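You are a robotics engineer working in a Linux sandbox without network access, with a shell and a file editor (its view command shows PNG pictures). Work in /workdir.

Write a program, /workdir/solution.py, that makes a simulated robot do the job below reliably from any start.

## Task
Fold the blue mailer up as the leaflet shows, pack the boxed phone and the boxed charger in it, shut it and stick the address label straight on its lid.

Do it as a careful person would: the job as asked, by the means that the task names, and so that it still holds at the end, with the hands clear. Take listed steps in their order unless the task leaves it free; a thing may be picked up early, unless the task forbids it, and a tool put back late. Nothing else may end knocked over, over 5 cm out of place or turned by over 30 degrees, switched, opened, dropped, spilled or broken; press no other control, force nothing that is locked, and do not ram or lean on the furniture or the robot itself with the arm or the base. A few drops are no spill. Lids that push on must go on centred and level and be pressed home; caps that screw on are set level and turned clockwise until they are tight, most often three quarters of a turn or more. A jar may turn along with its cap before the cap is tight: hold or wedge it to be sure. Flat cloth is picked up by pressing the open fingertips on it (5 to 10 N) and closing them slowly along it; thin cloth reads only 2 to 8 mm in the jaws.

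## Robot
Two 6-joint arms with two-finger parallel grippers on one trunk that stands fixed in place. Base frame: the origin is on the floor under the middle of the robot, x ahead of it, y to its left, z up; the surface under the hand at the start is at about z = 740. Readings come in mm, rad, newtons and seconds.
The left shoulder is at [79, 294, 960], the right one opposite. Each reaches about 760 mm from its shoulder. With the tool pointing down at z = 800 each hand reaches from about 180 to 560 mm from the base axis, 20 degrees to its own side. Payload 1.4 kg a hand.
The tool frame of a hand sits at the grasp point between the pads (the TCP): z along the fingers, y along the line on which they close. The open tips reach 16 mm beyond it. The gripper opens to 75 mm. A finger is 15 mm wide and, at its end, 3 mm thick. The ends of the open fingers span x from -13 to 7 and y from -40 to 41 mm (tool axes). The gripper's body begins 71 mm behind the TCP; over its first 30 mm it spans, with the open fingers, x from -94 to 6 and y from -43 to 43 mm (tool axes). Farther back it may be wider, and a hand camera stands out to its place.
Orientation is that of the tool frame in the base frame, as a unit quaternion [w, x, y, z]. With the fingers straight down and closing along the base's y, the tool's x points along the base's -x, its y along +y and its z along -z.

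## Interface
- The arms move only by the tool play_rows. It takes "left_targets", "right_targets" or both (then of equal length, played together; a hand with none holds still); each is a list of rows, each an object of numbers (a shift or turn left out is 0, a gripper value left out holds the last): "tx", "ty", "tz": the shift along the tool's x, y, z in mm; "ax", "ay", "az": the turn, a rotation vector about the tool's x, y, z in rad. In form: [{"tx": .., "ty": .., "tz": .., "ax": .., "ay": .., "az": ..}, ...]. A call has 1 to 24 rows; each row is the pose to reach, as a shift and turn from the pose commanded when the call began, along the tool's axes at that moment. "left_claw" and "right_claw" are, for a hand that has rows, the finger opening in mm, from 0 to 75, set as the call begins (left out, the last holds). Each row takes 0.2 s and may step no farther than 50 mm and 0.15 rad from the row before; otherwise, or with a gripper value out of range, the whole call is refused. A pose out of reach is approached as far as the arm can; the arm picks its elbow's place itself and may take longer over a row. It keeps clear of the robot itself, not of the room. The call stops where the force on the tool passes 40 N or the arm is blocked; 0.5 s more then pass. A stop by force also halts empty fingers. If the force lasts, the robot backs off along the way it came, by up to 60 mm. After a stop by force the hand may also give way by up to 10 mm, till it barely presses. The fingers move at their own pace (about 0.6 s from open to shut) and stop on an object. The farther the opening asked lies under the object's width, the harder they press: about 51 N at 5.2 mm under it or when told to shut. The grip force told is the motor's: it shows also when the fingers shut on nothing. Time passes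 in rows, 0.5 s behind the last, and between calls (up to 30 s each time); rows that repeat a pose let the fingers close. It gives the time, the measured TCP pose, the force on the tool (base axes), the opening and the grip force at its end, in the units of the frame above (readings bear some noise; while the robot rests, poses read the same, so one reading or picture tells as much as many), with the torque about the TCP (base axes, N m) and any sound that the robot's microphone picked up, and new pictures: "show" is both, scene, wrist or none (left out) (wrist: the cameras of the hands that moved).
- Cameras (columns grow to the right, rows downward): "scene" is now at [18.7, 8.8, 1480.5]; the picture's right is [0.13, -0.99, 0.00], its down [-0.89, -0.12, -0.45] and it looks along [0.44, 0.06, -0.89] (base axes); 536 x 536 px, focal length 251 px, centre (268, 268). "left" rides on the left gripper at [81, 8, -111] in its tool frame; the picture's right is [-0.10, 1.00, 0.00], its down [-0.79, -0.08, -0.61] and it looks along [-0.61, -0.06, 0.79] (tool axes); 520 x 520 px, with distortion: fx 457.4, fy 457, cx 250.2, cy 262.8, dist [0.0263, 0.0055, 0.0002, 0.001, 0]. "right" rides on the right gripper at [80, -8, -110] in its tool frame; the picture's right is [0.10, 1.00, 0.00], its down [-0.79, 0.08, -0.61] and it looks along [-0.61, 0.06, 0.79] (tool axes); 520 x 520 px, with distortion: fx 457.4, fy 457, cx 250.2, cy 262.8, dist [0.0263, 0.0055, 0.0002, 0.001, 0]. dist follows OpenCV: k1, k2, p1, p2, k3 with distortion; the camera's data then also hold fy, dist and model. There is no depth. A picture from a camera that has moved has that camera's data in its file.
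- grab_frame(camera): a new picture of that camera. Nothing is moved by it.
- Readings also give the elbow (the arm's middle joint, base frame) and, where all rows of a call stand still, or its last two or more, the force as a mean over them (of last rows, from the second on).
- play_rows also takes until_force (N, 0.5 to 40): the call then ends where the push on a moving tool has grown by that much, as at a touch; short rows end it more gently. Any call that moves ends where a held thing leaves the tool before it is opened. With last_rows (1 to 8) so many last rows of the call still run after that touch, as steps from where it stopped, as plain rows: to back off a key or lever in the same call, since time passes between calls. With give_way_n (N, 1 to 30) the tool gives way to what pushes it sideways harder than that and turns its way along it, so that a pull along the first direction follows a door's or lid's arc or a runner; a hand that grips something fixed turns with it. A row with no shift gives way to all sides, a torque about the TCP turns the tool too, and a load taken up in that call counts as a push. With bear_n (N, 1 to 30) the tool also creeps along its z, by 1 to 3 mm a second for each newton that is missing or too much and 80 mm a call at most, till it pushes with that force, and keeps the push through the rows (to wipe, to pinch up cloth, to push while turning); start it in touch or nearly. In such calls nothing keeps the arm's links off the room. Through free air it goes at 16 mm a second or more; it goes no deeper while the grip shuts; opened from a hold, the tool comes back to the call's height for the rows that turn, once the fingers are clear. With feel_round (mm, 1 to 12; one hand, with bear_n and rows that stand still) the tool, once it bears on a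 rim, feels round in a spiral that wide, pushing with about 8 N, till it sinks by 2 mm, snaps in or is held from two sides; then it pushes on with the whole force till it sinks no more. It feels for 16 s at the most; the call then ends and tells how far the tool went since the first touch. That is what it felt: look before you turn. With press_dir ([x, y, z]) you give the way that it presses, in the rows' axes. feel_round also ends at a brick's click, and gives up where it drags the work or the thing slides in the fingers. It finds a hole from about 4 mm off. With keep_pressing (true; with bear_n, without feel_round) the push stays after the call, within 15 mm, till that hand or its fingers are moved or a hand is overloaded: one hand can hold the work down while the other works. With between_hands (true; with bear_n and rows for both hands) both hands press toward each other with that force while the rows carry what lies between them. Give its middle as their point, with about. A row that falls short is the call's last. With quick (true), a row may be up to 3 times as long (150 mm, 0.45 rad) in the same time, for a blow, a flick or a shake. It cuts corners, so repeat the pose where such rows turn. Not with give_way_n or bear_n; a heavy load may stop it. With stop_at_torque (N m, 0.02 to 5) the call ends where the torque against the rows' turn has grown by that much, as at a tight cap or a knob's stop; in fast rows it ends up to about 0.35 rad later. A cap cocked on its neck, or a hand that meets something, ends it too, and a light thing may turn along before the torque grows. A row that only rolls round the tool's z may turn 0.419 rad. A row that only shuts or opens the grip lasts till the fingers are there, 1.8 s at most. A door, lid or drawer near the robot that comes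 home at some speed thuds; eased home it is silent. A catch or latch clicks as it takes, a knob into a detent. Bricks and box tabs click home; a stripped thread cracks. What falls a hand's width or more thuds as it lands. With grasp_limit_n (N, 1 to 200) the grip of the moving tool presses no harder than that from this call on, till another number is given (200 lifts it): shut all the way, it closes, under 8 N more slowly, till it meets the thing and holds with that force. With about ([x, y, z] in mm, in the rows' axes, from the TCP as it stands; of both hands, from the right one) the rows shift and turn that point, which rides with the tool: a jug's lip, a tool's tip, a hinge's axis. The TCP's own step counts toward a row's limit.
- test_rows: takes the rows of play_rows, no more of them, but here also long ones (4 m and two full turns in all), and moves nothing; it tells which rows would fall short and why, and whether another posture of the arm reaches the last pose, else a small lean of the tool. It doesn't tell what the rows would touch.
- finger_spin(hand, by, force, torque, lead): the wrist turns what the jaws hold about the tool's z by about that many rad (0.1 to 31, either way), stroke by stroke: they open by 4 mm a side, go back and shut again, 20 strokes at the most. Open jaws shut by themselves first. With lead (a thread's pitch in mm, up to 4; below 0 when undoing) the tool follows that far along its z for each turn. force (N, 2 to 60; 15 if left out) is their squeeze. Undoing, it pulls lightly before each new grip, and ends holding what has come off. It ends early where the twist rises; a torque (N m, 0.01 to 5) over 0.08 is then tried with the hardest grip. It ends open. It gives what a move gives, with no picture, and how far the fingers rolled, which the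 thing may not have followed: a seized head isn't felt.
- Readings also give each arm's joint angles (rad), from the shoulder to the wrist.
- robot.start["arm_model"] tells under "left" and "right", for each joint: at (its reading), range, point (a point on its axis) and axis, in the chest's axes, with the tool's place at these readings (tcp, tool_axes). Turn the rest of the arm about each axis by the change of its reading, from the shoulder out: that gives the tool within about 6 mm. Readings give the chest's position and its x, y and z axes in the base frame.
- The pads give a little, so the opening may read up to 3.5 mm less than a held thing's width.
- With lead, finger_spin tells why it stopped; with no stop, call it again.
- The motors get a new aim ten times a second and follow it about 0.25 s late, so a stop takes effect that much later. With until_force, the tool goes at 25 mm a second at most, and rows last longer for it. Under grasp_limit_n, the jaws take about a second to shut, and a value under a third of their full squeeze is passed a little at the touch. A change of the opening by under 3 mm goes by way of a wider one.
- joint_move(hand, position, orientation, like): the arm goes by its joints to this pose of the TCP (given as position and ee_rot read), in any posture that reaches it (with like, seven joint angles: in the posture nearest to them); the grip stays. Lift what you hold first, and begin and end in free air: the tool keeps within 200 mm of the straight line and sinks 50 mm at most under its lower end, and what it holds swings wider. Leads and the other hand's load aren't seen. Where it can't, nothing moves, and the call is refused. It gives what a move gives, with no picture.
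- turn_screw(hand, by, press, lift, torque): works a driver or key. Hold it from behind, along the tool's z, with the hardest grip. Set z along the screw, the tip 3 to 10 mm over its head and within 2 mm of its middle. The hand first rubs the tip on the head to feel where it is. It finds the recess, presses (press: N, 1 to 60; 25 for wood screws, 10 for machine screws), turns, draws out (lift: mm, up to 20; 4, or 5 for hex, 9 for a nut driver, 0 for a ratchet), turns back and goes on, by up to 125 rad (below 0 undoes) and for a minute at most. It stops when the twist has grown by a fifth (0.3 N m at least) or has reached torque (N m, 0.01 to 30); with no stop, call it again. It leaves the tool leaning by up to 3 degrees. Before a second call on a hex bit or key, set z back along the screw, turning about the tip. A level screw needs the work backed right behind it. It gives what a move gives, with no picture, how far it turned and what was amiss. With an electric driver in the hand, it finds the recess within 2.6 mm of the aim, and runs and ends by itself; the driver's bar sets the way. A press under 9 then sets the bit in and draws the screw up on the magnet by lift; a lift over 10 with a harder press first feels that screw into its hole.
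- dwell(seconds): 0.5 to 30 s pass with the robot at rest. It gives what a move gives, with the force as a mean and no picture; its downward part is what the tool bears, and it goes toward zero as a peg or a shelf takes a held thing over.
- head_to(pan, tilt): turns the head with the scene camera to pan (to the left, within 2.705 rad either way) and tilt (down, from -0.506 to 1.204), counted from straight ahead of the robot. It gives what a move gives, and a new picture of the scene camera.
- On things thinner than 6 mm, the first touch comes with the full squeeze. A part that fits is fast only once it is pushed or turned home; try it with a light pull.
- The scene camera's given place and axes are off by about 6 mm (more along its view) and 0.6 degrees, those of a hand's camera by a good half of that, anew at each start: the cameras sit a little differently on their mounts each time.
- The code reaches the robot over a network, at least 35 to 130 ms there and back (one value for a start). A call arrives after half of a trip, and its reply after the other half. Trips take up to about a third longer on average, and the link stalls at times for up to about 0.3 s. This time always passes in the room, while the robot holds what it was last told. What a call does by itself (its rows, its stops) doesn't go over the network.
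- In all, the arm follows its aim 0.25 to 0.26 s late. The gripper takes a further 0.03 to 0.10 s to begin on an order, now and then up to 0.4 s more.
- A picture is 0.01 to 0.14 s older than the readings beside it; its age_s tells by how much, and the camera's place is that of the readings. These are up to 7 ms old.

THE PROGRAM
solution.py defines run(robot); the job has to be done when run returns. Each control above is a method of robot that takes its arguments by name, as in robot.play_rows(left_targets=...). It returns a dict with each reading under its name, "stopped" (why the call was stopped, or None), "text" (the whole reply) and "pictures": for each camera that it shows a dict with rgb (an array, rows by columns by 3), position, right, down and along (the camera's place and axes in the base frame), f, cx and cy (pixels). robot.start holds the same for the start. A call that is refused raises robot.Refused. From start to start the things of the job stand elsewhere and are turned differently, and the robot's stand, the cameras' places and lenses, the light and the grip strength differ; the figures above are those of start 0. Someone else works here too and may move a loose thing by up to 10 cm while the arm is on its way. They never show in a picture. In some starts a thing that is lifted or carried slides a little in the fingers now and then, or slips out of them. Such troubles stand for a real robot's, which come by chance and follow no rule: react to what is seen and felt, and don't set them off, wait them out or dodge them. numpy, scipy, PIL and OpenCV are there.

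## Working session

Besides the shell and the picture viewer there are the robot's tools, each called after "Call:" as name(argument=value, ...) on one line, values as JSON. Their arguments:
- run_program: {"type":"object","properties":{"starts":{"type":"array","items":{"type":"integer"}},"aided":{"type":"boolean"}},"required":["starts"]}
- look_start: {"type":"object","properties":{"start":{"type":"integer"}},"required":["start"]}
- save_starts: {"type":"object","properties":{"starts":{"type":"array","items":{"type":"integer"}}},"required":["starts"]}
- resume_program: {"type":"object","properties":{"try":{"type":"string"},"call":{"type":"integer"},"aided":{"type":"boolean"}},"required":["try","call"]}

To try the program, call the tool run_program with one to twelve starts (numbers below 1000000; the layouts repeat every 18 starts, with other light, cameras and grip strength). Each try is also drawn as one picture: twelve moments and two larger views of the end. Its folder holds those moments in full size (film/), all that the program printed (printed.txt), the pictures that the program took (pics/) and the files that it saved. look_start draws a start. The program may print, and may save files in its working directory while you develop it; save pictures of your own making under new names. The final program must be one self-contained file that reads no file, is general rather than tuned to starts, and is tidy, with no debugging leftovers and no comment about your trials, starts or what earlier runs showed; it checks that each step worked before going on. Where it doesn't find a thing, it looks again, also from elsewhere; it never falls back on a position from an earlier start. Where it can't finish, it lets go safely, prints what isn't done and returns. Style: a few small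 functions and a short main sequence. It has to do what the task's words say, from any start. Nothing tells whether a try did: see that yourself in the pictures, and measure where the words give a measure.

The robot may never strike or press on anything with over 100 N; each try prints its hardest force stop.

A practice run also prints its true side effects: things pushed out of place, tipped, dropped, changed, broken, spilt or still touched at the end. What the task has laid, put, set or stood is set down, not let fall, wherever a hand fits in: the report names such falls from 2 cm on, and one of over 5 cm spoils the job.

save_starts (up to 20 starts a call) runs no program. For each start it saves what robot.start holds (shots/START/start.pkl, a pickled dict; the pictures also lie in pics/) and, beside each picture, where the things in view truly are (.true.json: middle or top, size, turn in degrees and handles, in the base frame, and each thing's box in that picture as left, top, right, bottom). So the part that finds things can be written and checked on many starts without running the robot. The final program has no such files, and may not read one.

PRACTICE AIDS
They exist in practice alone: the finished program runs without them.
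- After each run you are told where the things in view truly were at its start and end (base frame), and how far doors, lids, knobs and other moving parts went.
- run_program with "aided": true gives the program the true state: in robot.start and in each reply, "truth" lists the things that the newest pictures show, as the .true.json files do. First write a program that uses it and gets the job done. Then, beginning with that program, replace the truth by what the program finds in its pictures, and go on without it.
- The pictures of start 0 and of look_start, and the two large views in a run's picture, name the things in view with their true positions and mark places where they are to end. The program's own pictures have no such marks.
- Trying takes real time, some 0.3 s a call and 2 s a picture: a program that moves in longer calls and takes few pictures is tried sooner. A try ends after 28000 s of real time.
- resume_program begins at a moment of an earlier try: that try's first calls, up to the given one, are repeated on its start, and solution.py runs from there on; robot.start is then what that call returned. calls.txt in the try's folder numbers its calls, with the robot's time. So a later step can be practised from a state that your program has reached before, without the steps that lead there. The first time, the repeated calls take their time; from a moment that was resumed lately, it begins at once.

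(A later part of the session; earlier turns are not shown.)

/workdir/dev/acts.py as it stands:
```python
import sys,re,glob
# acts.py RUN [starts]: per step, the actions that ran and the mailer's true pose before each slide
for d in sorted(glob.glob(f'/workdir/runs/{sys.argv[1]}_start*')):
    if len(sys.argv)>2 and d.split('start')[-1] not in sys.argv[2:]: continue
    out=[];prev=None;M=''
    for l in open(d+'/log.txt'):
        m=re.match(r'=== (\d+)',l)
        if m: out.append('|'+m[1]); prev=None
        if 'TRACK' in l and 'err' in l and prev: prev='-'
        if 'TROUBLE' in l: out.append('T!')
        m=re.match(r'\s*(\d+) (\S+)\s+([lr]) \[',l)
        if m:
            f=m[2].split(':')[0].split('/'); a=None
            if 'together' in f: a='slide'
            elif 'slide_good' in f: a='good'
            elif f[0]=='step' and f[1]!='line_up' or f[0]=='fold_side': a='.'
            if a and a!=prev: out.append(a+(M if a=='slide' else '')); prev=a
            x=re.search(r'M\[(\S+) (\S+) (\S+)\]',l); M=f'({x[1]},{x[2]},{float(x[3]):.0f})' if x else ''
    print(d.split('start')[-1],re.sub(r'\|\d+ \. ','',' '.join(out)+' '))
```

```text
truly, at the end (base frame, mm): blue mailer middle [385.0, 25.0, 741.0], turned -92.0 degrees; boxed phone middle [594.0, -158.0, 749.0], turned -87.0 degrees; blue mailer inside top [389.0, 25.0, 743.0], turned -92.0 degrees; boxed charger middle [430.0, -300.0, 750.0], turned 1.0 degrees; address label middle [416.0, 495.0, 815.0], turned -69.0 degrees; blue mailer right lid wing middle [471.0, -84.0, 847.0], turned to -0.0 degrees (shut 90.0, open 0.0); blue mailer left lid wing middle [480.0, 126.0, 847.0], turned to 0.1 degrees (shut 90.0, open 0.0); blue mailer tuck flap middle [503.0, 20.0, 920.0], turned to 0.4 degrees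 (shut 90.0, open 0.0); blue mailer right back ear middle [445.0, -90.0, 769.0], turned to -7.8 degrees (shut 90.0, open 0.0); blue mailer right inner wall middle [377.0, -169.0, 741.0], turned to 0.4 degrees (shut 90.0, open 0.0); blue mailer left front ear middle [326.0, 140.0, 769.0], turned to -5.9 degrees (shut 90.0, open 0.0); blue mailer left back ear middle [455.0, 134.0, 769.0], turned to -7.9 degrees (shut 90.0, open 0.0); blue mailer right wall top middle [379.0, -135.0, 742.0], turned to -0.4 degrees (shut 90.0, open 0.0); blue mailer left inner wall middle [394.0, 219.0, 742.0], turned to -0.0 degrees (shut 90.0, open 0.0); blue mailer right front ear middle [317.0, -85.0, 769.0], turned to -5.9 degrees (shut 90.0, open 0.0); blue mailer lid middle [476.0, 21.0, 848.0], turned to -0.8 degrees (shut 90.0, open 0.0)
truly, parts that move: blue mailer right front ear turns from 90 (shut) to 0 (open) degrees: -0 at the start, -19.8 to 0.6 on the way, -5.9 at the end; blue mailer left front ear turns from 90 (shut) to 0 (open) degrees: -0 at the start, -19.8 to 0.2 on the way, -5.9 at the end; blue mailer left wall top turns from 90 (shut) to 0 (open) degrees: 0 at the start, 0 to 0 on the way, -0 at the end; blue mailer left outer wall turns from 90 (shut) to 0 (open) degrees: 0 at the start, 0 to 0.7 on the way, 0 at the end; blue mailer left inner wall turns from 90 (shut) to 0 (open) degrees: 0 at the start, -0.1 to 0 on the way, -0 at the end; blue mailer front wall turns from 90 (shut) to 0 (open) degrees: 0 at the start, 0 to 146.1 on the way, 69.9 at the end; blue mailer left back ear turns from 90 (shut) to 0 (open) degrees: 0 at the start, -28.8 to 0.1 on the way, -7.9 at the end; blue mailer right outer wall turns from 90 (shut) to 0 (open) degrees: -0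 at the start, -0.7 to 0.9 on the way, 0 at the end
fold the front wall FAILED Trouble('it does not work') 585 M[385 25 -2.0] rfe=-6 lfe=-6 F=70 lbe=-8 B=70 rbe=-8

start 153: the program ran to its end; ended at 874 s after 451 calls; force stops 1, the hardest at 40 N; side effects: none; picture: runs/101_start153/film.png
truly, at the start (base frame, mm): blue mailer middle [317.0, 37.0, 741.0], turned -120.0 degrees; boxed phone middle [257.0, -281.0, 749.0], turned -20.0 degrees; blue mailer inside top [320.0, 35.0, 743.0], turned -120.0 degrees; boxed charger middle [465.0, -353.0, 750.0], turned 142.0 degrees; address label middle [405.0, 331.0, 815.0], turned -70.0 degrees; blue mailer front wall middle [245.0, 79.0, 741.0], turned to 0.0 degrees (shut 90.0, open 0.0); blue mailer left outer wall middle [379.0, 145.0, 741.0], turned to -0.0 degrees (shut 90.0, open 0.0); blue mailer left front ear middle [303.0, 176.0, 741.0], turned to -0.0 degrees (shut 90.0, open 0.0); blue mailer back wall middle [388.0, -5.0, 741.0], turned to -0.0 degrees (shut 90.0, open 0.0); blue mailer left wall top middle [397.0, 175.0, 741.0], turned to -0.0 degrees (shut 90.0, open 0.0); blue mailer left back ear middle [444.0, 93.0, 741.0], turned to 0.0 degrees (shut 90.0, open 0.0); blue mailer right front ear middle [189.0, -19.0, 741.0], turned to -0.0 degrees (shut 90.0, open 0.0); blue mailer right outer wall middle [254.0, -71.0, 741.0], turned to -0.0 degrees (shut 90.0, open 0.0); blue mailer left inner wall middle [414.0, 205.0, 741.0], turned to -0.0 degrees (shut 90.0, open 0.0); blue mailer right back ear middle [330.0, -101.0, 741.0], turned to 0.0 degrees (shut 90.0, open 0.0); blue mailer lid middle [459.0, -46.0, 741.0], turned to -0.0 degrees (shut 90.0, open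 0.0)
truly, at the end (base frame, mm): blue mailer middle [363.0, -28.0, 742.0], turned -87.0 degrees; boxed phone middle [262.0, -368.0, 749.0], turned -21.0 degrees; blue mailer inside top [366.0, -27.0, 743.0], turned -87.0 degrees; boxed charger middle [440.0, -323.0, 750.0], turned 142.0 degrees; address label middle [405.0, 331.0, 815.0], turned -70.0 degrees; blue mailer right inner wall middle [374.0, -221.0, 742.0], turned to 0.2 degrees (shut 90.0, open 0.0); blue mailer left inner wall middle [351.0, 166.0, 742.0], turned to -0.1 degrees (shut 90.0, open 0.0); blue mailer right wall top middle [372.0, -187.0, 742.0], turned to -0.2 degrees (shut 90.0, open 0.0); blue mailer left wall top middle [353.0, 132.0, 742.0], turned to -0.1 degrees (shut 90.0, open 0.0); blue mailer right outer wall middle [370.0, -152.0, 742.0], turned to -0.0 degrees (shut 90.0, open 0.0); blue mailer left outer wall middle [355.0, 97.0, 742.0], turned to 0.1 degrees (shut 90.0, open 0.0); blue mailer left back ear middle [437.0, 89.0, 742.0], turned to 0.1 degrees (shut 90.0, open 0.0); blue mailer right front ear middle [288.0, -145.0, 747.0], turned to 0.0 degrees (shut 90.0, open 0.0); blue mailer right back ear middle [451.0, -135.0, 742.0], turned to 0.3 degrees (shut 90.0, open 0.0); blue mailer left front ear middle [275.0, 80.0, 747.0], turned to 0.2 degrees (shut 90.0, open 0.0); label feeder middle [446.0, 346.0, 777.0], turned -70.0 degrees
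truly, parts that move: blue mailer front wall turns from 90 (shut) to 0 (open) degrees: 0 at the start, 0 to 54.7 on the way, 9.6 at the end; blue mailer left outer wall turns from 90 (shut) to 0 (open) degrees: -0 at the start, -0 to 0.6 on the way, 0.1 at the end; blue mailer left front ear turns from 90 (shut) to 0 (open) degrees: -0 at the start, -0 to 0.2 on the way, 0.2 at the end; blue mailer back wall turns from 90 (shut) to 0 (open) degrees: -0 at the start, -2.4 to 0.1 on the way, -0.1 at the end; blue mailer left wall top turns from 90 (shut) to 0 (open) degrees: -0 at the start, -0.1 to 0.2 on the way, -0.1 at the end; blue mailer left back ear turns from 90 (shut) to 0 (open) degrees: 0 at the start, 0 to 0.2 on the way, 0.1 at the end; blue mailer right front ear turns from 90 (shut) to 0 (open) degrees: -0 at the start, -0 to -0 on the way, 0 at the end; blue mailer right outer wall turns from 90 (shut) to 0 (open) degrees: -0 at the start, -0.1 to 0.2 on the way, -0 at the end
raise the back wall FAILED Trouble('it does not work') 451 M[363 -28 3.0] F=10

start 154: the program ran to its end; ended at 1631 s after 922 calls; force stops 0; side effects: none; picture: runs/101_start154/film.png
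truly, at the start (base frame, mm): blue mailer middle [416.0, 26.0, 741.0], turned -72.0 degrees; boxed phone middle [413.0, -379.0, 749.0], turned -5.0 degrees; blue mailer inside top [420.0, 27.0, 743.0], turned -72.0 degrees; boxed charger middle [514.0, -248.0, 750.0], turned -82.0 degrees; address label middle [425.0, 374.0, 815.0], turned -102.0 degrees; blue mailer left front ear middle [303.0, 107.0, 741.0], turned to -0.0 degrees (shut 90.0, open 0.0); blue mailer right front ear middle [374.0, -107.0, 741.0], turned to -0.0 degrees (shut 90.0, open 0.0); blue mailer left outer wall middle [377.0, 144.0, 741.0], turned to -0.0 degrees (shut 90.0, open 0.0); blue mailer left wall top middle [366.0, 177.0, 741.0], turned to -0.0 degrees (shut 90.0, open 0.0); blue mailer left inner wall middle [355.0, 210.0, 741.0], turned to -0.0 degrees (shut 90.0, open 0.0); blue mailer front wall middle [337.0, 0.0, 741.0], turned to 0.0 degrees (shut 90.0, open 0.0); blue mailer right outer wall middle [455.0, -93.0, 741.0], turned to -0.0 degrees (shut 90.0, open 0.0); blue mailer right wall top middle [466.0, -126.0, 741.0], turned to -0.0 degrees (shut 90.0, open 0.0); blue mailer left back ear middle [458.0, 158.0, 741.0], turned to 0.0 degrees (shut 90.0, open 0.0); blue mailer right inner wall middle [477.0, -158.0, 741.0], turned to -0.0 degrees (shut 90.0, open 0.0); blue mailer back wall middle [495.0, 52.0, 741.0], turned to -0.0 degrees (shut 90.0, open 0.0)
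truly, at the end (base frame, mm): blue mailer middle [373.0, 27.0, 741.0], turned -90.0 degrees; boxed phone middle [369.0, 24.0, 752.0], turned 179.0 degrees; blue mailer inside top [377.0, 27.0, 743.0], turned -90.0 degrees; boxed charger middle [368.0, 19.0, 772.0], turned 0.0 degrees; address label middle [425.0, 374.0, 815.0], turned -102.0 degrees; blue mailer right lid wing middle [422.0, -62.0, 858.0], turned to 72.8 degrees (shut 90.0, open 0.0); blue mailer left lid wing middle [421.0, 108.0, 858.0], turned to 91.9 degrees (shut 90.0, open 0.0); blue mailer right wall top middle [372.0, -63.0, 805.0], turned to 81.4 degrees (shut 90.0, open 0.0); blue mailer tuck flap middle [445.0, 27.0, 927.0], turned to 34.9 degrees (shut 90.0, open 0.0); blue mailer left wall top middle [373.0, 118.0, 805.0], turned to 88.0 degrees (shut 90.0, open 0.0); blue mailer right outer wall middle [372.0, -66.0, 773.0], turned to 89.5 degrees (shut 90.0, open 0.0); blue mailer right back ear middle [405.0, -63.0, 774.0], turned to 89.4 degrees (shut 90.0, open 0.0); blue mailer left outer wall middle [373.0, 121.0, 773.0], turned to 89.5 degrees (shut 90.0, open 0.0); blue mailer right inner wall middle [372.0, -59.0, 775.0], turned to 97.9 degrees (shut 90.0, open 0.0); blue mailer left back ear middle [406.0, 117.0, 774.0], turned to 89.4 degrees (shut 90.0, open 0.0); blue mailer left inner wall middle [373.0, 114.0, 774.0], turned to 91.3 degrees (shut 90.0, open 0.0)
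truly, parts that move: blue mailer left front ear turns from 90 (shut) to 0 (open) degrees: -0 at the start, -22.5 to 172 on the way, 89.4 at the end; blue mailer right front ear turns from 90 (shut) to 0 (open) degrees: -0 at the start, -22.5 to 172 on the way, 89.4 at the end; blue mailer left outer wall turns from 90 (shut) to 0 (open) degrees: -0 at the start, -0.1 to 91.7 on the way, 89.5 at the end; blue mailer left wall top turns from 90 (shut) to 0 (open) degrees: -0 at the start, -1.1 to 91.2 on the way, 88 at the end; blue mailer left inner wall turns from 90 (shut) to 0 (open) degrees: -0 at the start, -0.1 to 108.6 on the way, 91.3 at the end; blue mailer front wall turns from 90 (shut) to 0 (open) degrees: 0 at the start, 0 to 147.3 on the way, 83.3 at the end; blue mailer right outer wall turns from 90 (shut) to 0 (open) degrees: -0 at the start, -0.6 to 91.9 on the way, 89.5 at the end; blue mailer right wall top turns from 90 (shut) to 0 (open) degrees: -0 at the start, -0.4 to 90.4 on the way, 81.4 at the end
shut the lid FAILED Trouble('it does not work') 922 M[373 27 0.0] lfe=89 rfe=89 lo=90 lt=88 li=91 F=83 ro=90 rt=81 lbe=89 ri=98 B=83 rbe=89 rw=73 lw=92 Lid=-7 Tk=35

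start 157: the program ran to its end; ended at 1456 s after 770 calls; force stops 0; side effects: none; picture: runs/101_start157/film.png
truly, at the start (base frame, mm): blue mailer middle [410.0, 77.0, 741.0], turned -100.0 degrees; boxed phone middle [329.0, -210.0, 749.0], turned 108.0 degrees; blue mailer inside top [414.0, 76.0, 743.0], turned -100.0 degrees; boxed charger middle [478.0, -219.0, 750.0], turned -45.0 degrees; address label middle [366.0, 457.0, 815.0], turned -85.0 degrees; blue mailer right front ear middle [310.0, -20.0, 741.0], turned to -0.0 degrees (shut 90.0, open 0.0); blue mailer left front ear middle [349.0, 202.0, 741.0], turned to -0.0 degrees (shut 90.0, open 0.0); blue mailer right wall top middle [382.0, -81.0, 741.0], turned to -0.0 degrees (shut 90.0, open 0.0); blue mailer right inner wall middle [376.0, -114.0, 741.0], turned to -0.0 degrees (shut 90.0, open 0.0); blue mailer front wall middle [328.0, 91.0, 741.0], turned to 0.0 degrees (shut 90.0, open 0.0); blue mailer right outer wall middle [388.0, -46.0, 741.0], turned to -0.0 degrees (shut 90.0, open 0.0); blue mailer left outer wall middle [431.0, 200.0, 741.0], turned to -0.0 degrees (shut 90.0, open 0.0); blue mailer left wall top middle [437.0, 234.0, 741.0], turned to -0.0 degrees (shut 90.0, open 0.0); blue mailer left inner wall middle [443.0, 268.0, 741.0], turned to -0.0 degrees (shut 90.0, open 0.0); blue mailer right back ear middle [471.0, -48.0, 741.0], turned to 0.0 degrees (shut 90.0, open 0.0); blue mailer left back ear middle [509.0, 174.0, 741.0], turned to 0.0 degrees (shut 90.0, open 0.0)
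truly, at the end (base frame, mm): blue mailer middle [365.0, 65.0, 741.0], turned -109.0 degrees; address label middle [366.0, 43.0, 804.0], turned -108.0 degrees; blue mailer left wall top middle [394.0, 151.0, 805.0], turned to 89.3 degrees (shut 90.0, open 0.0); blue mailer left front ear middle [363.0, 161.0, 774.0], turned to 89.4 degrees (shut 90.0, open 0.0); blue mailer left lid wing middle [392.0, 142.0, 779.0], turned to 89.7 degrees (shut 90.0, open 0.0); blue mailer left outer wall middle [395.0, 154.0, 773.0], turned to 89.6 degrees (shut 90.0, open 0.0); blue mailer left inner wall middle [392.0, 147.0, 774.0], turned to 90.0 degrees (shut 90.0, open 0.0); blue mailer front wall middle [313.0, 83.0, 773.0], turned to 83.5 degrees (shut 90.0, open 0.0); label feeder middle [409.0, 461.0, 777.0], turned -85.0 degrees; blue mailer tuck flap middle [318.0, 81.0, 772.0], turned to 88.0 degrees (shut 90.0, open 0.0); blue mailer lid middle [365.0, 65.0, 802.0], turned to 91.4 degrees (shut 90.0, open 0.0); blue mailer right wall top middle [336.0, -20.0, 805.0], turned to 89.3 degrees (shut 90.0, open 0.0); blue mailer right outer wall middle [335.0, -23.0, 773.0], turned to 89.6 degrees (shut 90.0, open 0.0); blue mailer right front ear middle [305.0, -10.0, 774.0], turned to 89.4 degrees (shut 90.0, open 0.0); blue mailer right inner wall middle [337.0, -17.0, 774.0], turned to 90.0 degrees (shut 90.0, open 0.0); blue mailer back wall middle [413.0, 49.0, 773.0], turned to 91.2 degrees (shut 90.0, open 0.0)
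truly, parts that move: blue mailer right front ear turns from 90 (shut) to 0 (open) degrees: -0 at the start, -24.5 to 172 on the way, 89.4 at the end; blue mailer left front ear turns from 90 (shut) to 0 (open) degrees: -0 at the start, -24.5 to 172 on the way, 89.4 at the end; blue mailer right wall top turns from 90 (shut) to 0 (open) degrees: -0 at the start, -0.9 to 91 on the way, 89.3 at the end; blue mailer right inner wall turns from 90 (shut) to 0 (open) degrees: -0 at the start, -0.7 to 109.9 on the way, 90 at the end; blue mailer front wall turns from 90 (shut) to 0 (open) degrees: 0 at the start, 0 to 148.3 on the way, 83.5 at the end; blue mailer right outer wall turns from 90 (shut) to 0 (open) degrees: -0 at the start, -0.8 to 91.8 on the way, 89.6 at the end; blue mailer left outer wall turns from 90 (shut) to 0 (open) degrees: -0 at the start, -0 to 91.8 on the way, 89.6 at the end; blue mailer left wall top turns from 90 (shut) to 0 (open) degrees: -0 at the start, -0.6 to 91.6 on the way, 89.3 at the end
END 770 M[365 65 -18.9] rfe=89 lfe=89 rt=89 ri=90 F=84 ro=90 lo=90 lt=89 li=90 rbe=90 lbe=90 B=91 rw=89 lw=90 Lid=91 Tk=88

start 159: the program ran to its end; ended at 1635 s after 888 calls; force stops 0; side effects: none; picture: runs/101_start159/film.png
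truly, at the start (base frame, mm): blue mailer middle [295.0, 89.0, 741.0], turned -53.0 degrees; boxed phone middle [254.0, -272.0, 749.0], turned 104.0 degrees; blue mailer inside top [299.0, 92.0, 743.0], turned -53.0 degrees; boxed charger middle [449.0, -210.0, 750.0], turned -104.0 degrees; address label middle [293.0, 396.0, 815.0], turned -57.0 degrees; blue mailer left lid wing middle [364.0, 272.0, 741.0], turned to 0.0 degrees (shut 90.0, open 0.0); blue mailer left back ear middle [293.0, 228.0, 741.0], turned to 0.0 degrees (shut 90.0, open 0.0); blue mailer right front ear middle [298.0, -50.0, 741.0], turned to -0.0 degrees (shut 90.0, open 0.0); blue mailer lid middle [427.0, 188.0, 741.0], turned to -0.0 degrees (shut 90.0, open 0.0); blue mailer back wall middle [362.0, 139.0, 741.0], turned to -0.0 degrees (shut 90.0, open 0.0); blue mailer right inner wall middle [412.0, -66.0, 741.0], turned to -0.0 degrees (shut 90.0, open 0.0); blue mailer right wall top middle [391.0, -39.0, 741.0], turned to -0.0 degrees (shut 90.0, open 0.0); blue mailer right outer wall middle [370.0, -11.0, 741.0], turned to -0.0 degrees (shut 90.0, open 0.0); blue mailer tuck flap middle [489.0, 234.0, 741.0], turned to -0.0 degrees (shut 90.0, open 0.0); blue mailer left outer wall middle [220.0, 189.0, 741.0], turned to -0.0 degrees (shut 90.0, open 0.0); label feeder middle [329.0, 419.0, 777.0], turned -57.0 degrees
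truly, at the end (base frame, mm): blue mailer middle [360.0, 65.0, 741.0], turned -91.0 degrees; address label middle [358.0, 46.0, 804.0], turned -91.0 degrees; blue mailer left wall top middle [362.0, 155.0, 804.0], turned to 93.7 degrees (shut 90.0, open 0.0); label feeder middle [329.0, 419.0, 777.0], turned -57.0 degrees; blue mailer left front ear middle [330.0, 156.0, 774.0], turned to 89.4 degrees (shut 90.0, open 0.0); blue mailer left outer wall middle [362.0, 159.0, 773.0], turned to 89.6 degrees (shut 90.0, open 0.0); blue mailer left lid wing middle [363.0, 148.0, 779.0], turned to 89.0 degrees (shut 90.0, open 0.0); blue mailer left inner wall middle [361.0, 152.0, 773.0], turned to 85.7 degrees (shut 90.0, open 0.0); blue mailer lid middle [360.0, 65.0, 802.0], turned to 91.4 degrees (shut 90.0, open 0.0); blue mailer front wall middle [306.0, 66.0, 773.0], turned to 84.7 degrees (shut 90.0, open 0.0); blue mailer tuck flap middle [311.0, 66.0, 772.0], turned to 88.0 degrees (shut 90.0, open 0.0); blue mailer right wall top middle [359.0, -25.0, 805.0], turned to 85.4 degrees (shut 90.0, open 0.0); blue mailer right front ear middle [327.0, -24.0, 774.0], turned to 89.4 degrees (shut 90.0, open 0.0); blue mailer back wall middle [411.0, 64.0, 773.0], turned to 91.2 degrees (shut 90.0, open 0.0); blue mailer right outer wall middle [359.0, -28.0, 773.0], turned to 89.6 degrees (shut 90.0, open 0.0); blue mailer right inner wall middle [359.0, -21.0, 774.0], turned to 93.9 degrees (shut 90.0, open 0.0)
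truly, parts that move: blue mailer left lid wing turns from 90 (shut) to 0 (open) degrees: 0 at the start, 0 to 172 on the way, 89 at the end; blue mailer left back ear turns from 90 (shut) to 0 (open) degrees: 0 at the start, -27.6 to 172 on the way, 89.5 at the end; blue mailer right front ear turns from 90 (shut) to 0 (open) degrees: -0 at the start, -23.2 to 172 on the way, 89.4 at the end; blue mailer lid turns from 90 (shut) to 0 (open) degrees: -0 at the start, -11.5 to 91.5 on the way, 91.4 at the end; blue mailer back wall turns from 90 (shut) to 0 (open) degrees: -0 at the start, -0.4 to 148.7 on the way, 91.2 at the end; blue mailer right inner wall turns from 90 (shut) to 0 (open) degrees: -0 at the start, -0.1 to 109.5 on the way, 93.9 at the end; blue mailer right wall top turns from 90 (shut) to 0 (open) degrees: -0 at the start, -1.7 to 89.5 on the way, 85.4 at the end; blue mailer right outer wall turns from 90 (shut) to 0 (open) degrees: -0 at the start, -0.7 to 91.9 on the way, 89.6 at the end
END 888 M[360 65 -1.0] lw=89 lbe=90 rfe=89 Lid=91 B=91 ri=94 rt=85 ro=90 Tk=88 lo=90 F=85 rbe=90 li=86 lt=94 rw=89 lfe=89

start 160: the program ran to its end; ended at 1516 s after 828 calls; force stops 0; side effects: none; picture: runs/101_start160/film.png
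truly, at the start (base frame, mm): blue mailer middle [413.0, 56.0, 741.0], turned -54.0 degrees; boxed phone middle [326.0, -315.0, 749.0], turned -23.0 degrees; blue mailer inside top [416.0, 59.0, 743.0], turned -54.0 degrees; boxed charger middle [474.0, -217.0, 750.0], turned 163.0 degrees; address label middle [451.0, 334.0, 815.0], turned -66.0 degrees; blue mailer left front ear middle [281.0, 99.0, 741.0], turned to -0.0 degrees (shut 90.0, open 0.0); blue mailer left outer wall middle [339.0, 157.0, 741.0], turned to -0.0 degrees (shut 90.0, open 0.0); blue mailer left wall top middle [319.0, 186.0, 741.0], turned to -0.0 degrees (shut 90.0, open 0.0); blue mailer front wall middle [346.0, 8.0, 741.0], turned to 0.0 degrees (shut 90.0, open 0.0); blue mailer left inner wall middle [299.0, 213.0, 741.0], turned to -0.0 degrees (shut 90.0, open 0.0); blue mailer right front ear middle [413.0, -83.0, 741.0], turned to -0.0 degrees (shut 90.0, open 0.0); blue mailer left back ear middle [413.0, 195.0, 741.0], turned to 0.0 degrees (shut 90.0, open 0.0); blue mailer back wall middle [480.0, 105.0, 741.0], turned to -0.0 degrees (shut 90.0, open 0.0); blue mailer right wall top middle [507.0, -73.0, 741.0], turned to -0.0 degrees (shut 90.0, open 0.0); blue mailer right inner wall middle [527.0, -100.0, 741.0], turned to -0.0 degrees (shut 90.0, open 0.0); blue mailer right outer wall middle [487.0, -45.0, 741.0], turned to -0.0 degrees (shut 90.0, open 0.0)
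truly, at the end (base frame, mm): blue mailer middle [372.0, 17.0, 741.0], turned -86.0 degrees; address label middle [375.0, -5.0, 805.0], turned -85.0 degrees; blue mailer left wall top middle [366.0, 107.0, 805.0], turned to 85.6 degrees (shut 90.0, open 0.0); blue mailer left front ear middle [333.0, 105.0, 774.0], turned to 89.5 degrees (shut 90.0, open 0.0); blue mailer right wall top middle [378.0, -73.0, 805.0], turned to 81.2 degrees (shut 90.0, open 0.0); blue mailer left outer wall middle [366.0, 111.0, 773.0], turned to 89.6 degrees (shut 90.0, open 0.0); blue mailer left lid wing middle [368.0, 100.0, 779.0], turned to 89.1 degrees (shut 90.0, open 0.0); blue mailer left inner wall middle [366.0, 104.0, 774.0], turned to 93.7 degrees (shut 90.0, open 0.0); blue mailer right front ear middle [346.0, -75.0, 774.0], turned to 89.4 degrees (shut 90.0, open 0.0); label feeder middle [490.0, 352.0, 777.0], turned -66.0 degrees; blue mailer right outer wall middle [378.0, -76.0, 773.0], turned to 89.6 degrees (shut 90.0, open 0.0); blue mailer right inner wall middle [378.0, -69.0, 775.0], turned to 98.0 degrees (shut 90.0, open 0.0); blue mailer right lid wing middle [379.0, -65.0, 779.0], turned to 89.2 degrees (shut 90.0, open 0.0); blue mailer lid middle [372.0, 17.0, 802.0], turned to 91.4 degrees (shut 90.0, open 0.0); blue mailer front wall middle [317.0, 14.0, 772.0], turned to 83.0 degrees (shut 90.0, open 0.0); blue mailer tuck flap middle [323.0, 14.0, 772.0], turned to 88.0 degrees (shut 90.0, open 0.0)
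truly, parts that move: blue mailer left front ear turns from 90 (shut) to 0 (open) degrees: -0 at the start, -23.8 to 172 on the way, 89.5 at the end; blue mailer left outer wall turns from 90 (shut) to 0 (open) degrees: -0 at the start, -0 to 91.8 on the way, 89.6 at the end; blue mailer left wall top turns from 90 (shut) to 0 (open) degrees: -0 at the start, -1.2 to 90.6 on the way, 85.6 at the end; blue mailer front wall turns from 90 (shut) to 0 (open) degrees: 0 at the start, 0 to 148.1 on the way, 83 at the end; blue mailer left inner wall turns from 90 (shut) to 0 (open) degrees: -0 at the start, -0 to 109.6 on the way, 93.7 at the end; blue mailer right front ear turns from 90 (shut) to 0 (open) degrees: -0 at the start, -23.8 to 172 on the way, 89.4 at the end; blue mailer left back ear turns from 90 (shut) to 0 (open) degrees: 0 at the start, -27.4 to 172 on the way, 89.5 at the end; blue mailer back wall turns from 90 (shut) to 0 (open) degrees: -0 at the start, -1.1 to 148.2 on the way, 91.2 at the end
END 828 M[372 17 3.7] lfe=90 lo=90 lt=86 F=83 li=94 rfe=89 lbe=90 B=91 rt=81 ri=98 ro=90 rbe=90 rw=89 lw=89 Lid=91 Tk=88

start 167: the program ran to its end; ended at 1623 s after 921 calls; force stops 3, the hardest at 43 N; side effects: none; picture: runs/101_start167/film.png
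truly, at the start (base frame, mm): blue mailer middle [419.0, 102.0, 741.0], turned -121.0 degrees; boxed phone middle [368.0, -188.0, 749.0], turned 177.0 degrees; blue mailer inside top [423.0, 100.0, 743.0], turned -121.0 degrees; boxed charger middle [546.0, -204.0, 750.0], turned 47.0 degrees; address label middle [375.0, 544.0, 815.0], turned -94.0 degrees; blue mailer right inner wall middle [320.0, -65.0, 741.0], turned to -0.0 degrees (shut 90.0, open 0.0); blue mailer right wall top middle [338.0, -35.0, 741.0], turned to -0.0 degrees (shut 90.0, open 0.0); blue mailer right outer wall middle [355.0, -5.0, 741.0], turned to -0.0 degrees (shut 90.0, open 0.0); blue mailer right front ear middle [292.0, 47.0, 741.0], turned to -0.0 degrees (shut 90.0, open 0.0); blue mailer left front ear middle [407.0, 240.0, 741.0], turned to -0.0 degrees (shut 90.0, open 0.0); blue mailer front wall middle [348.0, 144.0, 741.0], turned to 0.0 degrees (shut 90.0, open 0.0); blue mailer right back ear middle [432.0, -36.0, 741.0], turned to 0.0 degrees (shut 90.0, open 0.0); blue mailer left outer wall middle [483.0, 210.0, 741.0], turned to -0.0 degrees (shut 90.0, open 0.0); blue mailer left wall top middle [501.0, 239.0, 741.0], turned to -0.0 degrees (shut 90.0, open 0.0); blue mailer left inner wall middle [518.0, 269.0, 741.0], turned to -0.0 degrees (shut 90.0, open 0.0); blue mailer right lid wing middle [507.0, -72.0, 741.0], turned to 0.0 degrees (shut 90.0, open 0.0)
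truly, at the end (base frame, mm): blue mailer middle [268.0, 86.0, 741.0], turned -137.0 degrees; boxed phone middle [258.0, 90.0, 752.0], turned 132.0 degrees; blue mailer inside top [270.0, 83.0, 743.0], turned -137.0 degrees; boxed charger middle [260.0, 88.0, 772.0], turned 131.0 degrees; address label middle [375.0, 544.0, 815.0], turned -94.0 degrees; blue mailer right lid wing middle [219.0, 7.0, 852.0], turned to 72.5 degrees (shut 90.0, open 0.0); blue mailer tuck flap middle [278.0, 75.0, 911.0], turned to 70.7 degrees (shut 90.0, open 0.0); blue mailer lid middle [299.0, 52.0, 854.0], turned to 3.5 degrees (shut 90.0, open 0.0); blue mailer right wall top middle [202.0, 24.0, 804.0], turned to 95.0 degrees (shut 90.0, open 0.0); blue mailer right outer wall middle [199.0, 22.0, 773.0], turned to 89.6 degrees (shut 90.0, open 0.0); blue mailer left lid wing middle [343.0, 124.0, 852.0], turned to 91.3 degrees (shut 90.0, open 0.0); blue mailer right inner wall middle [204.0, 27.0, 773.0], turned to 84.4 degrees (shut 90.0, open 0.0); blue mailer back wall middle [302.0, 48.0, 773.0], turned to 91.2 degrees (shut 90.0, open 0.0); blue mailer right front ear middle [180.0, 47.0, 773.0], turned to 89.4 degrees (shut 90.0, open 0.0); blue mailer left wall top middle [333.0, 147.0, 805.0], turned to 89.8 degrees (shut 90.0, open 0.0); blue mailer front wall middle [231.0, 125.0, 773.0], turned to 85.2 degrees (shut 90.0, open 0.0)
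truly, parts that move: blue mailer right inner wall turns from 90 (shut) to 0 (open) degrees: -0 at the start, -0.1 to 107.2 on the way, 84.4 at the end; blue mailer right wall top turns from 90 (shut) to 0 (open) degrees: -0 at the start, -1.8 to 95 on the way, 95 at the end; blue mailer right outer wall turns from 90 (shut) to 0 (open) degrees: -0 at the start, -0.7 to 91.9 on the way, 89.6 at the end; blue mailer right front ear turns from 90 (shut) to 0 (open) degrees: -0 at the start, -24.8 to 172 on the way, 89.4 at the end; blue mailer left front ear turns from 90 (shut) to 0 (open) degrees: -0 at the start, -24.8 to 172 on the way, 89.4 at the end; blue mailer front wall turns from 90 (shut) to 0 (open) degrees: 0 at the start, 0 to 148.4 on the way, 85.2 at the end; blue mailer right back ear turns from 90 (shut) to 0 (open) degrees: 0 at the start, -27.7 to 172 on the way, 89.5 at the end; blue mailer left outer wall turns from 90 (shut) to 0 (open) degrees: -0 at the start, -0 to 91.8 on the way, 89.6 at the end
shut the lid FAILED Trouble('it does not work') 921 M[268 86 -46.9] ri=84 rt=95 ro=90 rfe=89 lfe=89 F=85 rbe=90 lo=90 lt=90 li=90 rw=72 B=91 Lid=4 lbe=90 Tk=71 lw=91
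```

```bash
cd /workdir
python3 dev/acts.py 101; cat dev/sl.sh; for s in 149 151 154 167; do grep '^=== 1[5-7]' runs/101_start$s/log.txt | cut -c1-150; done
```

```text
145 |0 good good good slide(463,248,-8) . . |3 . . |17 |18 slide(351,56,2) 
148 |0 good good slide(440,-14,-15) . . . . |3 slide(356,29,2) . slide(400,27,-6) . . slide(406,22,-6) . . . |11 slide(358,26,0) . T! . . |17 |18 slide(377,26,-0) 
149 |0 good good slide(419,102,-31) . . |3 . . . . slide(330,50,11) . . . . T! 
150 |0 good slide(364,65,33) . . . . . |11 good . |17 |18 
151 |0 slide(420,10,11) . . . |10 slide(376,16,-7) . . . T! T! T! T! T! T! 
152 |0 good slide(440,92,20) slide(405,34,10) . . T! good slide(390,23,-7) . slide(393,21,-3) . slide(392,23,-3) . slide(391,22,-3) . slide(391,23,-5) . slide(395,19,-4) . T! 
153 |0 good good slide(317,37,-30) slide(337,-26,-2) . . . . . . . . . . . T! 
154 |0 good slide(416,26,18) . . . . |11 slide(376,-2,-4) . . . . . . . T! 
157 |0 good good slide(410,77,-10) . . . . |17 |18 slide(371,32,1) 
159 |0 good slide(295,89,37) . . |1 slide(316,39,19) . |2 slide(324,32,-6) . . |10 slide(339,33,-2) . . slide(346,57,-7) . |17 |18 
160 |0 good good slide(413,56,36) slide(398,-27,-2) . . . . |10 slide(370,-19,-1) . . |17 |18 
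167 |0 good good slide(419,102,-31) . . . . |11 good . . . . . . T! T! T! 
#!/bin/bash
# sl.sh RUN START FROM_CALL TO_CALL 'angles regex' [drop regex]: compact log of a call range, with only some angles
awk -v a=$3 -v b=$4 '($1+0>=a && $1+0<=b) || ($1=="!" && $2+0>=a && $2+0<=b)' /workdir/runs/$1_start$2/log.txt | grep -v "${6:-/travel:\|/press:\|/lift:}" | python3 -c "
import sys,re
for l in sys.stdin:
    l=re.sub(r' +',' ',l.strip()).replace('[ ','[').replace(' ]',']').replace('step/','')
    l=re.sub(r' (\w+)=-?\d+',lambda m:m.group(0) if re.fullmatch('$5',m.group(1)) else '',l)
    l=re.sub(r'(-?\d+)\.(\d?)(?=[ \]])',lambda m:str(round(float(m.group(0)))),l)
    print(l[:170])"
=== 15 fold the tuck flap (call 611, clock 1206, real 905, cpu 40) M[351 50 -1.0] ri=94 F=84 rt=85 lfe=89 ro=90 rfe=89 lo=90 rbe=89 lt=86 li=93 B=88 r
=== 16 shut the lid (call 636, clock 1261, real 951, cpu 42) M[353 50 -0.4] ri=94 F=84 rt=84 lfe=89 ro=90 rfe=89 lo=90 rbe=89 lt=86 li=93 B=83 rw=92 l
=== 15 fold the tuck flap (call 609, clock 1204, real 936, cpu 41) M[378 24 1.0] lfe=89 lo=90 F=84 lt=87 li=93 lbe=90 rfe=89 B=91 ro=90 rt=90 ri=89 rb
=== 16 shut the lid (call 634, clock 1260, real 983, cpu 43) M[379 24 2.2] lfe=89 lo=90 F=84 lt=87 li=93 lbe=89 rfe=89 B=84 ro=90 rt=90 ri=89 rbe=90 r
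=== 15 fold the tuck flap (call 623, clock 1208, real 946, cpu 42) M[372 26 -1.0] lfe=90 rfe=89 lo=90 lt=87 li=92 F=83 ro=90 rt=82 lbe=89 ri=97 B=90 r
=== 16 shut the lid (call 648, clock 1264, real 992, cpu 44) M[373 26 -0.2] lfe=89 rfe=89 lo=90 lt=87 li=92 F=83 ro=90 rt=82 lbe=89 ri=97 B=86 rbe=90 
=== 15 fold the tuck flap (call 651, clock 1239, real 937, cpu 42) M[350 50 -2.0] ri=90 rt=89 ro=90 rfe=89 lfe=89 F=84 rbe=89 lo=90 lt=89 li=90 rw=92 
=== 16 shut the lid (call 676, clock 1292, real 981, cpu 44) M[351 50 -1.4] ri=90 rt=89 ro=90 rfe=89 lfe=89 F=84 rbe=89 lo=90 lt=89 li=90 rw=92 B=85 l
```

```bash
cd /workdir; bash dev/sl.sh 101 149 16 17 'B|Lid|Tk|rw|lw' | head -70 | cut -c1-150
```

```text
(no output)
```

```bash
cd /workdir; bash dev/sl.sh 101 149 630 735 'B|Lid|Tk|rw|lw|F' | cut -c1-150
```

```text
630 fold_tuck:1462 r [25 -34 186] e[1 0 2] w40 g0 r5 | M[353 50 0] F=84 B=83 rw=92 Tk=50 lw=92
631 fold_tuck:1463 r [-7 -69 206] e[-2 1 1] w40 g0 r4 | M[353 50 0] F=84 B=83 rw=92 Tk=49 lw=92
636 TRACK ['s', 'r'] err [2 0 0] ri:91/94 rt:88/84 B:82/83 rw:96/92 Tk:49/49 (0.4s)
639 shut_lid:1484 r [83 38 135] e[-4 0 -4] w0 g39 r7 | M[353 50 0] F=84 B=83 rw=92 Lid=-16 Tk=23 lw=92
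640 shut_lid:1485 r [-16 29 119] e[-15 -9 -11] w0 g38 r8 | M[353 50 -1] F=84 B=83 rw=92 Lid=-5 Tk=48 lw=92
641 shut_lid/follow:588 r [-25 29 124] e[-10 -8 -8] w28 g0 r2 | M[353 50 -1] F=84 B=83 rw=92 Lid=-5 Tk=48 lw=92
642 shut_lid/follow:588 r [-26 43 138] e[2 7 4] w54 g0 r8 | M[353 50 -1] F=84 B=83 rw=92 Lid=-5 Tk=48 lw=92
643 shut_lid/follow:588 r [-28 37 137] e[0 2 2] w54 g0 r4 | M[353 50 -1] F=84 B=83 rw=92 Lid=-5 Tk=48 lw=92
644 shut_lid/follow:588 r [-29 36 135] e[-1 0 1] w54 g0 r11 | M[353 50 -1] F=84 B=83 rw=92 Lid=-5 Tk=48 lw=92
645 shut_lid/follow:588 r [-30 30 125] e[0 -7 -6] w56 g0 r7 | M[353 50 -1] F=84 B=83 rw=92 Lid=-5 Tk=48 lw=92
646 shut_lid/follow:588 r [-32 36 127] e[-1 0 -3] w56 g0 r2 | M[353 50 -1] F=84 B=83 rw=92 Lid=-5 Tk=48 lw=92
647 shut_lid/follow:588 r [-31 38 130] e[0 1 -1] w56 g0 r4 | M[353 50 -1] F=84 B=83 rw=92 Lid=-5 Tk=48 lw=92
648 shut_lid/follow:588 r [-26 42 130] e[4 4 2] w52 g0 r9 | M[353 50 -1] F=84 B=83 rw=92 Lid=-5 Tk=48 lw=92
649 shut_lid/follow:588 r [-29 39 127] e[1 0 0] w52 g0 r6 | M[353 50 -1] F=84 B=83 rw=92 Lid=-5 Tk=48 lw=92
650 shut_lid/follow:588 r [-28 36 120] e[0 -4 -4] w49 g0 r8 | M[353 50 -1] F=84 B=83 rw=92 Lid=-5 Tk=48 lw=92
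651 shut_lid/follow:588 r [-27 40 122] e[0 0 -2] w49 g0 r3 | M[353 50 -1] F=84 B=83 rw=92 Lid=-5 Tk=48 lw=92
652 shut_lid/follow:588 r [-22 41 121] e[3 -1 0] w45 g0 r2 | M[353 50 -1] F=84 B=83 rw=92 Lid=-5 Tk=48 lw=92
653 shut_lid/follow:588 r [-24 42 122] e[0 1 0] w45 g0 r4 | M[353 50 -1] F=84 B=83 rw=92 Lid=-5 Tk=48 lw=92
654 shut_lid/follow:588 r [-20 41 119] e[1 -1 0] w41 g0 r2 | M[353 50 -1] F=84 B=83 rw=92 Lid=-5 Tk=48 lw=92
655 shut_lid/follow:588 r [-15 41 117] e[3 -2 -1] w36 g0 r2 | M[353 50 -1] F=84 B=83 rw=92 Lid=-5 Tk=48 lw=92
656 shut_lid/follow:588 r [-17 42 117] e[1 0 -2] w36 g0 r3 | M[353 50 -1] F=84 B=83 rw=92 Lid=-5 Tk=48 lw=92
657 shut_lid/follow:588 r [-25 43 107] e[0 -1 -2] w36 g0 r6 | M[353 50 -1] F=84 B=83 rw=92 Lid=-5 Tk=48 lw=92
658 shut_lid/follow:588 r [-24 43 107] e[0 -1 -2] w36 g0 r2 | M[353 50 -1] F=84 B=83 rw=92 Lid=-5 Tk=48 lw=92
659 shut_lid/follow:588 r [-24 42 107] e[0 -2 -1] w36 g0 r3 | M[353 50 0] F=84 B=83 rw=92 Lid=-5 Tk=48 lw=92
660 shut_lid/follow:588 r [-29 46 101] e[1 1 3] w36 g0 r3 | M[353 50 0] F=84 B=83 rw=92 Lid=-5 Tk=48 lw=92
661 shut_lid/follow:588 r [-30 45 98] e[0 0 0] w36 g0 r4 | M[353 50 0] F=84 B=83 rw=92 Lid=-5 Tk=48 lw=92
662 shut_lid/follow:588 r [-34 47 89] e[-1 1 1] w36 g0 r1 | M[353 50 0] F=84 B=83 rw=92 Lid=-5 Tk=48 lw=92
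663 shut_lid/follow:588 r [-36 44 84] e[0 0 1] w31 g0 r5 | M[353 50 0] F=84 B=83 rw=92 Lid=-5 Tk=48 lw=92
664 shut_lid:1496 r [-52 31 68] e[-4 -12 -13] w46 g0 r3 | M[353 50 0] F=84 B=83 rw=92 Lid=-5 Tk=48 lw=92
665 shut_lid:1497 r [-71 26 71] e[-11 -14 -15] w60 g0 r5 | M[353 50 0] F=84 B=83 rw=92 Lid=-5 Tk=48 lw=92
666 shut_lid:1498 r [-76 8 43] e[-12 -29 -26] w60 g0 r6 | M[353 50 -1] F=84 B=83 rw=92 Lid=-5 Tk=48 lw=92
667 shut_lid:1499 r [-85 -8 32] e[-21 -45 -36] w60 g0 r2 | M[353 50 -1] F=84 B=83 rw=92 Lid=-5 Tk=48 lw=92
672 TRACK ['s', 'r'] err [2 -1 0] ri:91/95 rt:88/84 B:83/83 rw:96/73 Lid:-5/-5 Tk:50/48 (1.3s)
675 shut_lid:1484 r [85 38 139] e[-3 0 -1] w0 g37 r7 | M[353 50 0] F=84 B=83 rw=73 Lid=-17 Tk=25 lw=92
676 shut_lid:1485 r [-14 30 121] e[-13 -8 -9] w0 g38 r5 | M[353 50 0] F=84 B=83 rw=73 Lid=-7 Tk=37 lw=92
677 shut_lid/follow:588 r [-27 28 123] e[-12 -9 -9] w28 g0 r8 | M[353 50 0] F=84 B=83 rw=73 Lid=-7 Tk=37 lw=92
678 shut_lid/follow:588 r [-24 45 140] e[4 9 5] w54 g0 r12 | M[353 50 0] F=84 B=83 rw=73 Lid=-7 Tk=37 lw=92
679 shut_lid/follow:588 r [-28 36 136] e[0 0 2] w54 g0 r10 | M[353 50 0] F=84 B=83 rw=73 Lid=-7 Tk=37 lw=92
680 shut_lid/follow:588 r [-34 33 127] e[-3 -3 -4] w56 g0 r7 | M[353 50 0] F=84 B=83 rw=73 Lid=-7 Tk=37 lw=92
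681 shut_lid/follow:588 r [-31 35 129] e[0 -2 -2] w56 g0 r3 | M[353 50 0] F=84 B=83 rw=73 Lid=-7 Tk=37 lw=92
682 shut_lid/follow:588 r [-30 38 130] e[1 1 0] w56 g0 r9 | M[353 50 0] F=84 B=83 rw=73 Lid=-7 Tk=37 lw=92
683 shut_lid/follow:588 r [-26 39 128] e[4 1 1] w53 g0 r6 | M[353 50 0] F=84 B=83 rw=73 Lid=-7 Tk=37 lw=92
684 shut_lid/follow:588 r [-29 38 126] e[0 -1 -1] w53 g0 r5 | M[353 50 0] F=84 B=83 rw=73 Lid=-7 Tk=37 lw=92
685 shut_lid/follow:588 r [-27 37 119] e[1 -3 -5] w49 g0 r3 | M[353 50 0] F=84 B=83 rw=73 Lid=-7 Tk=37 lw=92
686 shut_lid/follow:588 r [-28 41 123] e[0 0 -1] w49 g0 r6 | M[353 50 0] F=84 B=83 rw=73 Lid=-7 Tk=37 lw=92
687 shut_lid/follow:588 r [-22 42 120] e[2 0 -1] w45 g0 r3 | M[353 50 0] F=84 B=83 rw=73 Lid=-7 Tk=37 lw=92
688 shut_lid/follow:588 r [-23 42 122] e[1 1 1] w45 g0 r4 | M[353 50 0] F=84 B=83 rw=73 Lid=-7 Tk=37 lw=92
689 shut_lid/follow:588 r [-17 42 123] e[4 0 4] w41 g0 r3 | M[353 50 0] F=84 B=83 rw=73 Lid=-7 Tk=37 lw=92
690 shut_lid/follow:588 r [-22 42 115] e[-1 -1 -4] w41 g0 r3 | M[353 50 0] F=84 B=83 rw=73 Lid=-7 Tk=37 lw=92
691 shut_lid/follow:588 r [-22 42 115] e[-1 -1 -4] w41 g0 r1 | M[353 50 0] F=84 B=83 rw=73 Lid=-7 Tk=37 lw=92
692 shut_lid/follow:588 r [-16 43 121] e[2 0 2] w37 g0 r3 | M[353 50 0] F=84 B=83 rw=73 Lid=-7 Tk=37 lw=92
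693 shut_lid/follow:588 r [-18 43 119] e[0 0 1] w37 g0 r5 | M[353 50 0] F=84 B=83 rw=73 Lid=-7 Tk=37 lw=92
694 shut_lid/follow:588 r [-25 41 110] e[0 -2 1] w37 g0 r3 | M[353 50 0] F=84 B=83 rw=73 Lid=-7 Tk=37 lw=92
695 shut_lid/follow:588 r [-26 43 108] e[-1 -1 0] w37 g0 r4 | M[353 50 0] F=84 B=83 rw=73 Lid=-7 Tk=37 lw=92
696 shut_lid/follow:588 r [-30 47 99] e[0 2 0] w37 g0 r5 | M[353 50 0] F=84 B=83 rw=73 Lid=-7 Tk=37 lw=92
697 shut_lid/follow:588 r [-34 49 90] e[0 4 1] w37 g0 r9 | M[353 50 0] F=84 B=83 rw=73 Lid=-7 Tk=37 lw=92
698 shut_lid/follow:588 r [-33 48 90] e[0 3 1] w37 g0 r2 | M[353 50 0] F=84 B=83 rw=73 Lid=-7 Tk=37 lw=92
699 shut_lid/follow:588 r [-34 45 88] e[0 0 0] w37 g0 r2 | M[353 50 0] F=84 B=83 rw=73 Lid=-7 Tk=37 lw=92
700 shut_lid/follow:588 r [-36 37 80] e[0 -7 -3] w32 g0 r6 | M[353 50 0] F=84 B=83 rw=73 Lid=-7 Tk=37 lw=92
701 shut_lid/follow:588 r [-36 42 83] e[0 -2 1] w32 g0 r2 | M[353 50 0] F=84 B=83 rw=73 Lid=-7 Tk=37 lw=92
702 shut_lid:1496 r [-52 31 69] e[-3 -12 -12] w46 g0 r3 | M[353 50 0] F=83 B=83 rw=73 Lid=-7 Tk=37 lw=92
703 shut_lid:1497 r [-70 27 70] e[-10 -12 -16] w60 g0 r9 | M[353 50 0] F=83 B=83 rw=73 Lid=-7 Tk=37 lw=92
704 shut_lid:1498 r [-74 10 43] e[-11 -27 -25] w60 g0 r4 | M[353 50 -1] F=83 B=83 rw=73 Lid=-7 Tk=37 lw=92
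705 shut_lid:1499 r [-85 -8 33] e[-21 -45 -36] w60 g0 r1 | M[353 50 -1] F=83 B=83 rw=73 Lid=-7 Tk=37 lw=92
710 TRACK ['s', 'r'] err [2 -1 0] ri:91/95 rt:88/84 B:83/83 rw:96/73 Lid:-7/-7 Tk:40/37 (1.3s)
713 shut_lid:1484 r [86 39 138] e[-1 1 -2] w0 g39 r11 | M[353 50 0] F=83 B=83 rw=73 Lid=-17 Tk=24 lw=92
714 shut_lid:1485 r [-16 31 119] e[-15 -7 -12] w0 g38 r7 | M[353 50 0] F=83 B=83 rw=73 Lid=-7 Tk=37 lw=92
715 shut_lid/follow:588 r [-27 31 124] e[-12 -6 -8] w28 g0 r1 | M[353 50 0] F=83 B=83 rw=73 Lid=-7 Tk=37 lw=92
716 shut_lid/follow:588 r [-24 40 137] e[4 4 3] w54 g0 r7 | M[353 50 0] F=83 B=83 rw=73 Lid=-7 Tk=37 lw=92
717 shut_lid/follow:588 r [-27 37 136] e[1 1 2] w54 g0 r7 | M[353 50 0] F=83 B=83 rw=73 Lid=-7 Tk=37 lw=92
718 shut_lid/follow:588 r [-29 35 136] e[-1 -1 1] w54 g0 r3 | M[353 50 0] F=83 B=83 rw=73 Lid=-7 Tk=37 lw=92
719 shut_lid/follow:588 r [-33 32 125] e[-2 -5 -6] w56 g0 r7 | M[353 50 0] F=83 B=83 rw=73 Lid=-7 Tk=37 lw=92
720 shut_lid/follow:588 r [-31 35 130] e[0 -1 -1] w56 g0 r4 | M[353 50 0] F=83 B=83 rw=73 Lid=-7 Tk=37 lw=92
721 shut_lid/follow:588 r [-26 39 126] e[3 0 -1] w53 g0 r9 | M[353 50 0] F=83 B=83 rw=73 Lid=-7 Tk=37 lw=92
722 shut_lid/follow:588 r [-28 39 127] e[1 0 0] w53 g0 r6 | M[353 50 0] F=83 B=83 rw=73 Lid=-7 Tk=37 lw=92
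723 shut_lid/follow:588 r [-27 39 122] e[0 -2 -2] w49 g0 r9 | M[353 50 0] F=83 B=83 rw=73 Lid=-7 Tk=37 lw=92
724 shut_lid/follow:588 r [-27 40 122] e[0 0 -2] w49 g0 r8 | M[353 50 0] F=83 B=83 rw=73 Lid=-7 Tk=37 lw=92
725 shut_lid/follow:588 r [-22 40 120] e[3 -2 -2] w45 g0 r10 | M[353 50 0] F=83 B=83 rw=73 Lid=-7 Tk=37 lw=92
726 shut_lid/follow:588 r [-24 41 119] e[0 0 -2] w45 g0 r2 | M[353 50 0] F=83 B=83 rw=73 Lid=-7 Tk=37 lw=92
727 shut_lid/follow:588 r [-20 40 119] e[1 -3 0] w41 g0 r4 | M[353 50 0] F=83 B=83 rw=73 Lid=-7 Tk=37 lw=92
728 shut_lid/follow:588 r [-20 41 116] e[1 -1 -4] w41 g0 r3 | M[353 50 0] F=83 B=83 rw=73 Lid=-7 Tk=37 lw=92
729 shut_lid/follow:588 r [-21 43 116] e[0 0 -3] w41 g0 r2 | M[353 50 0] F=83 B=83 rw=73 Lid=-7 Tk=37 lw=92
730 shut_lid/follow:588 r [-15 46 124] e[3 3 5] w37 g0 r3 | M[353 50 0] F=83 B=83 rw=73 Lid=-7 Tk=37 lw=92
731 shut_lid/follow:588 r [-18 44 117] e[0 0 -2] w37 g0 r3 | M[353 50 0] F=83 B=83 rw=73 Lid=-7 Tk=37 lw=92
732 shut_lid/follow:588 r [-25 42 107] e[0 -2 -2] w37 g0 r2 | M[353 50 0] F=83 B=83 rw=73 Lid=-7 Tk=37 lw=92
733 shut_lid/follow:588 r [-25 43 107] e[0 -1 -2] w37 g0 r4 | M[353 50 0] F=83 B=83 rw=73 Lid=-7 Tk=37 lw=92
734 shut_lid/follow:588 r [-25 44 108] e[0 0 -1] w37 g0 r1 | M[353 50 0] F=83 B=83 rw=73 Lid=-7 Tk=37 lw=92
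735 shut_lid/follow:588 r [-29 47 102] e[0 2 4] w37 g0 r3 | M[353 50 0] F=83 B=83 rw=73 Lid=-7 Tk=37 lw=92
```

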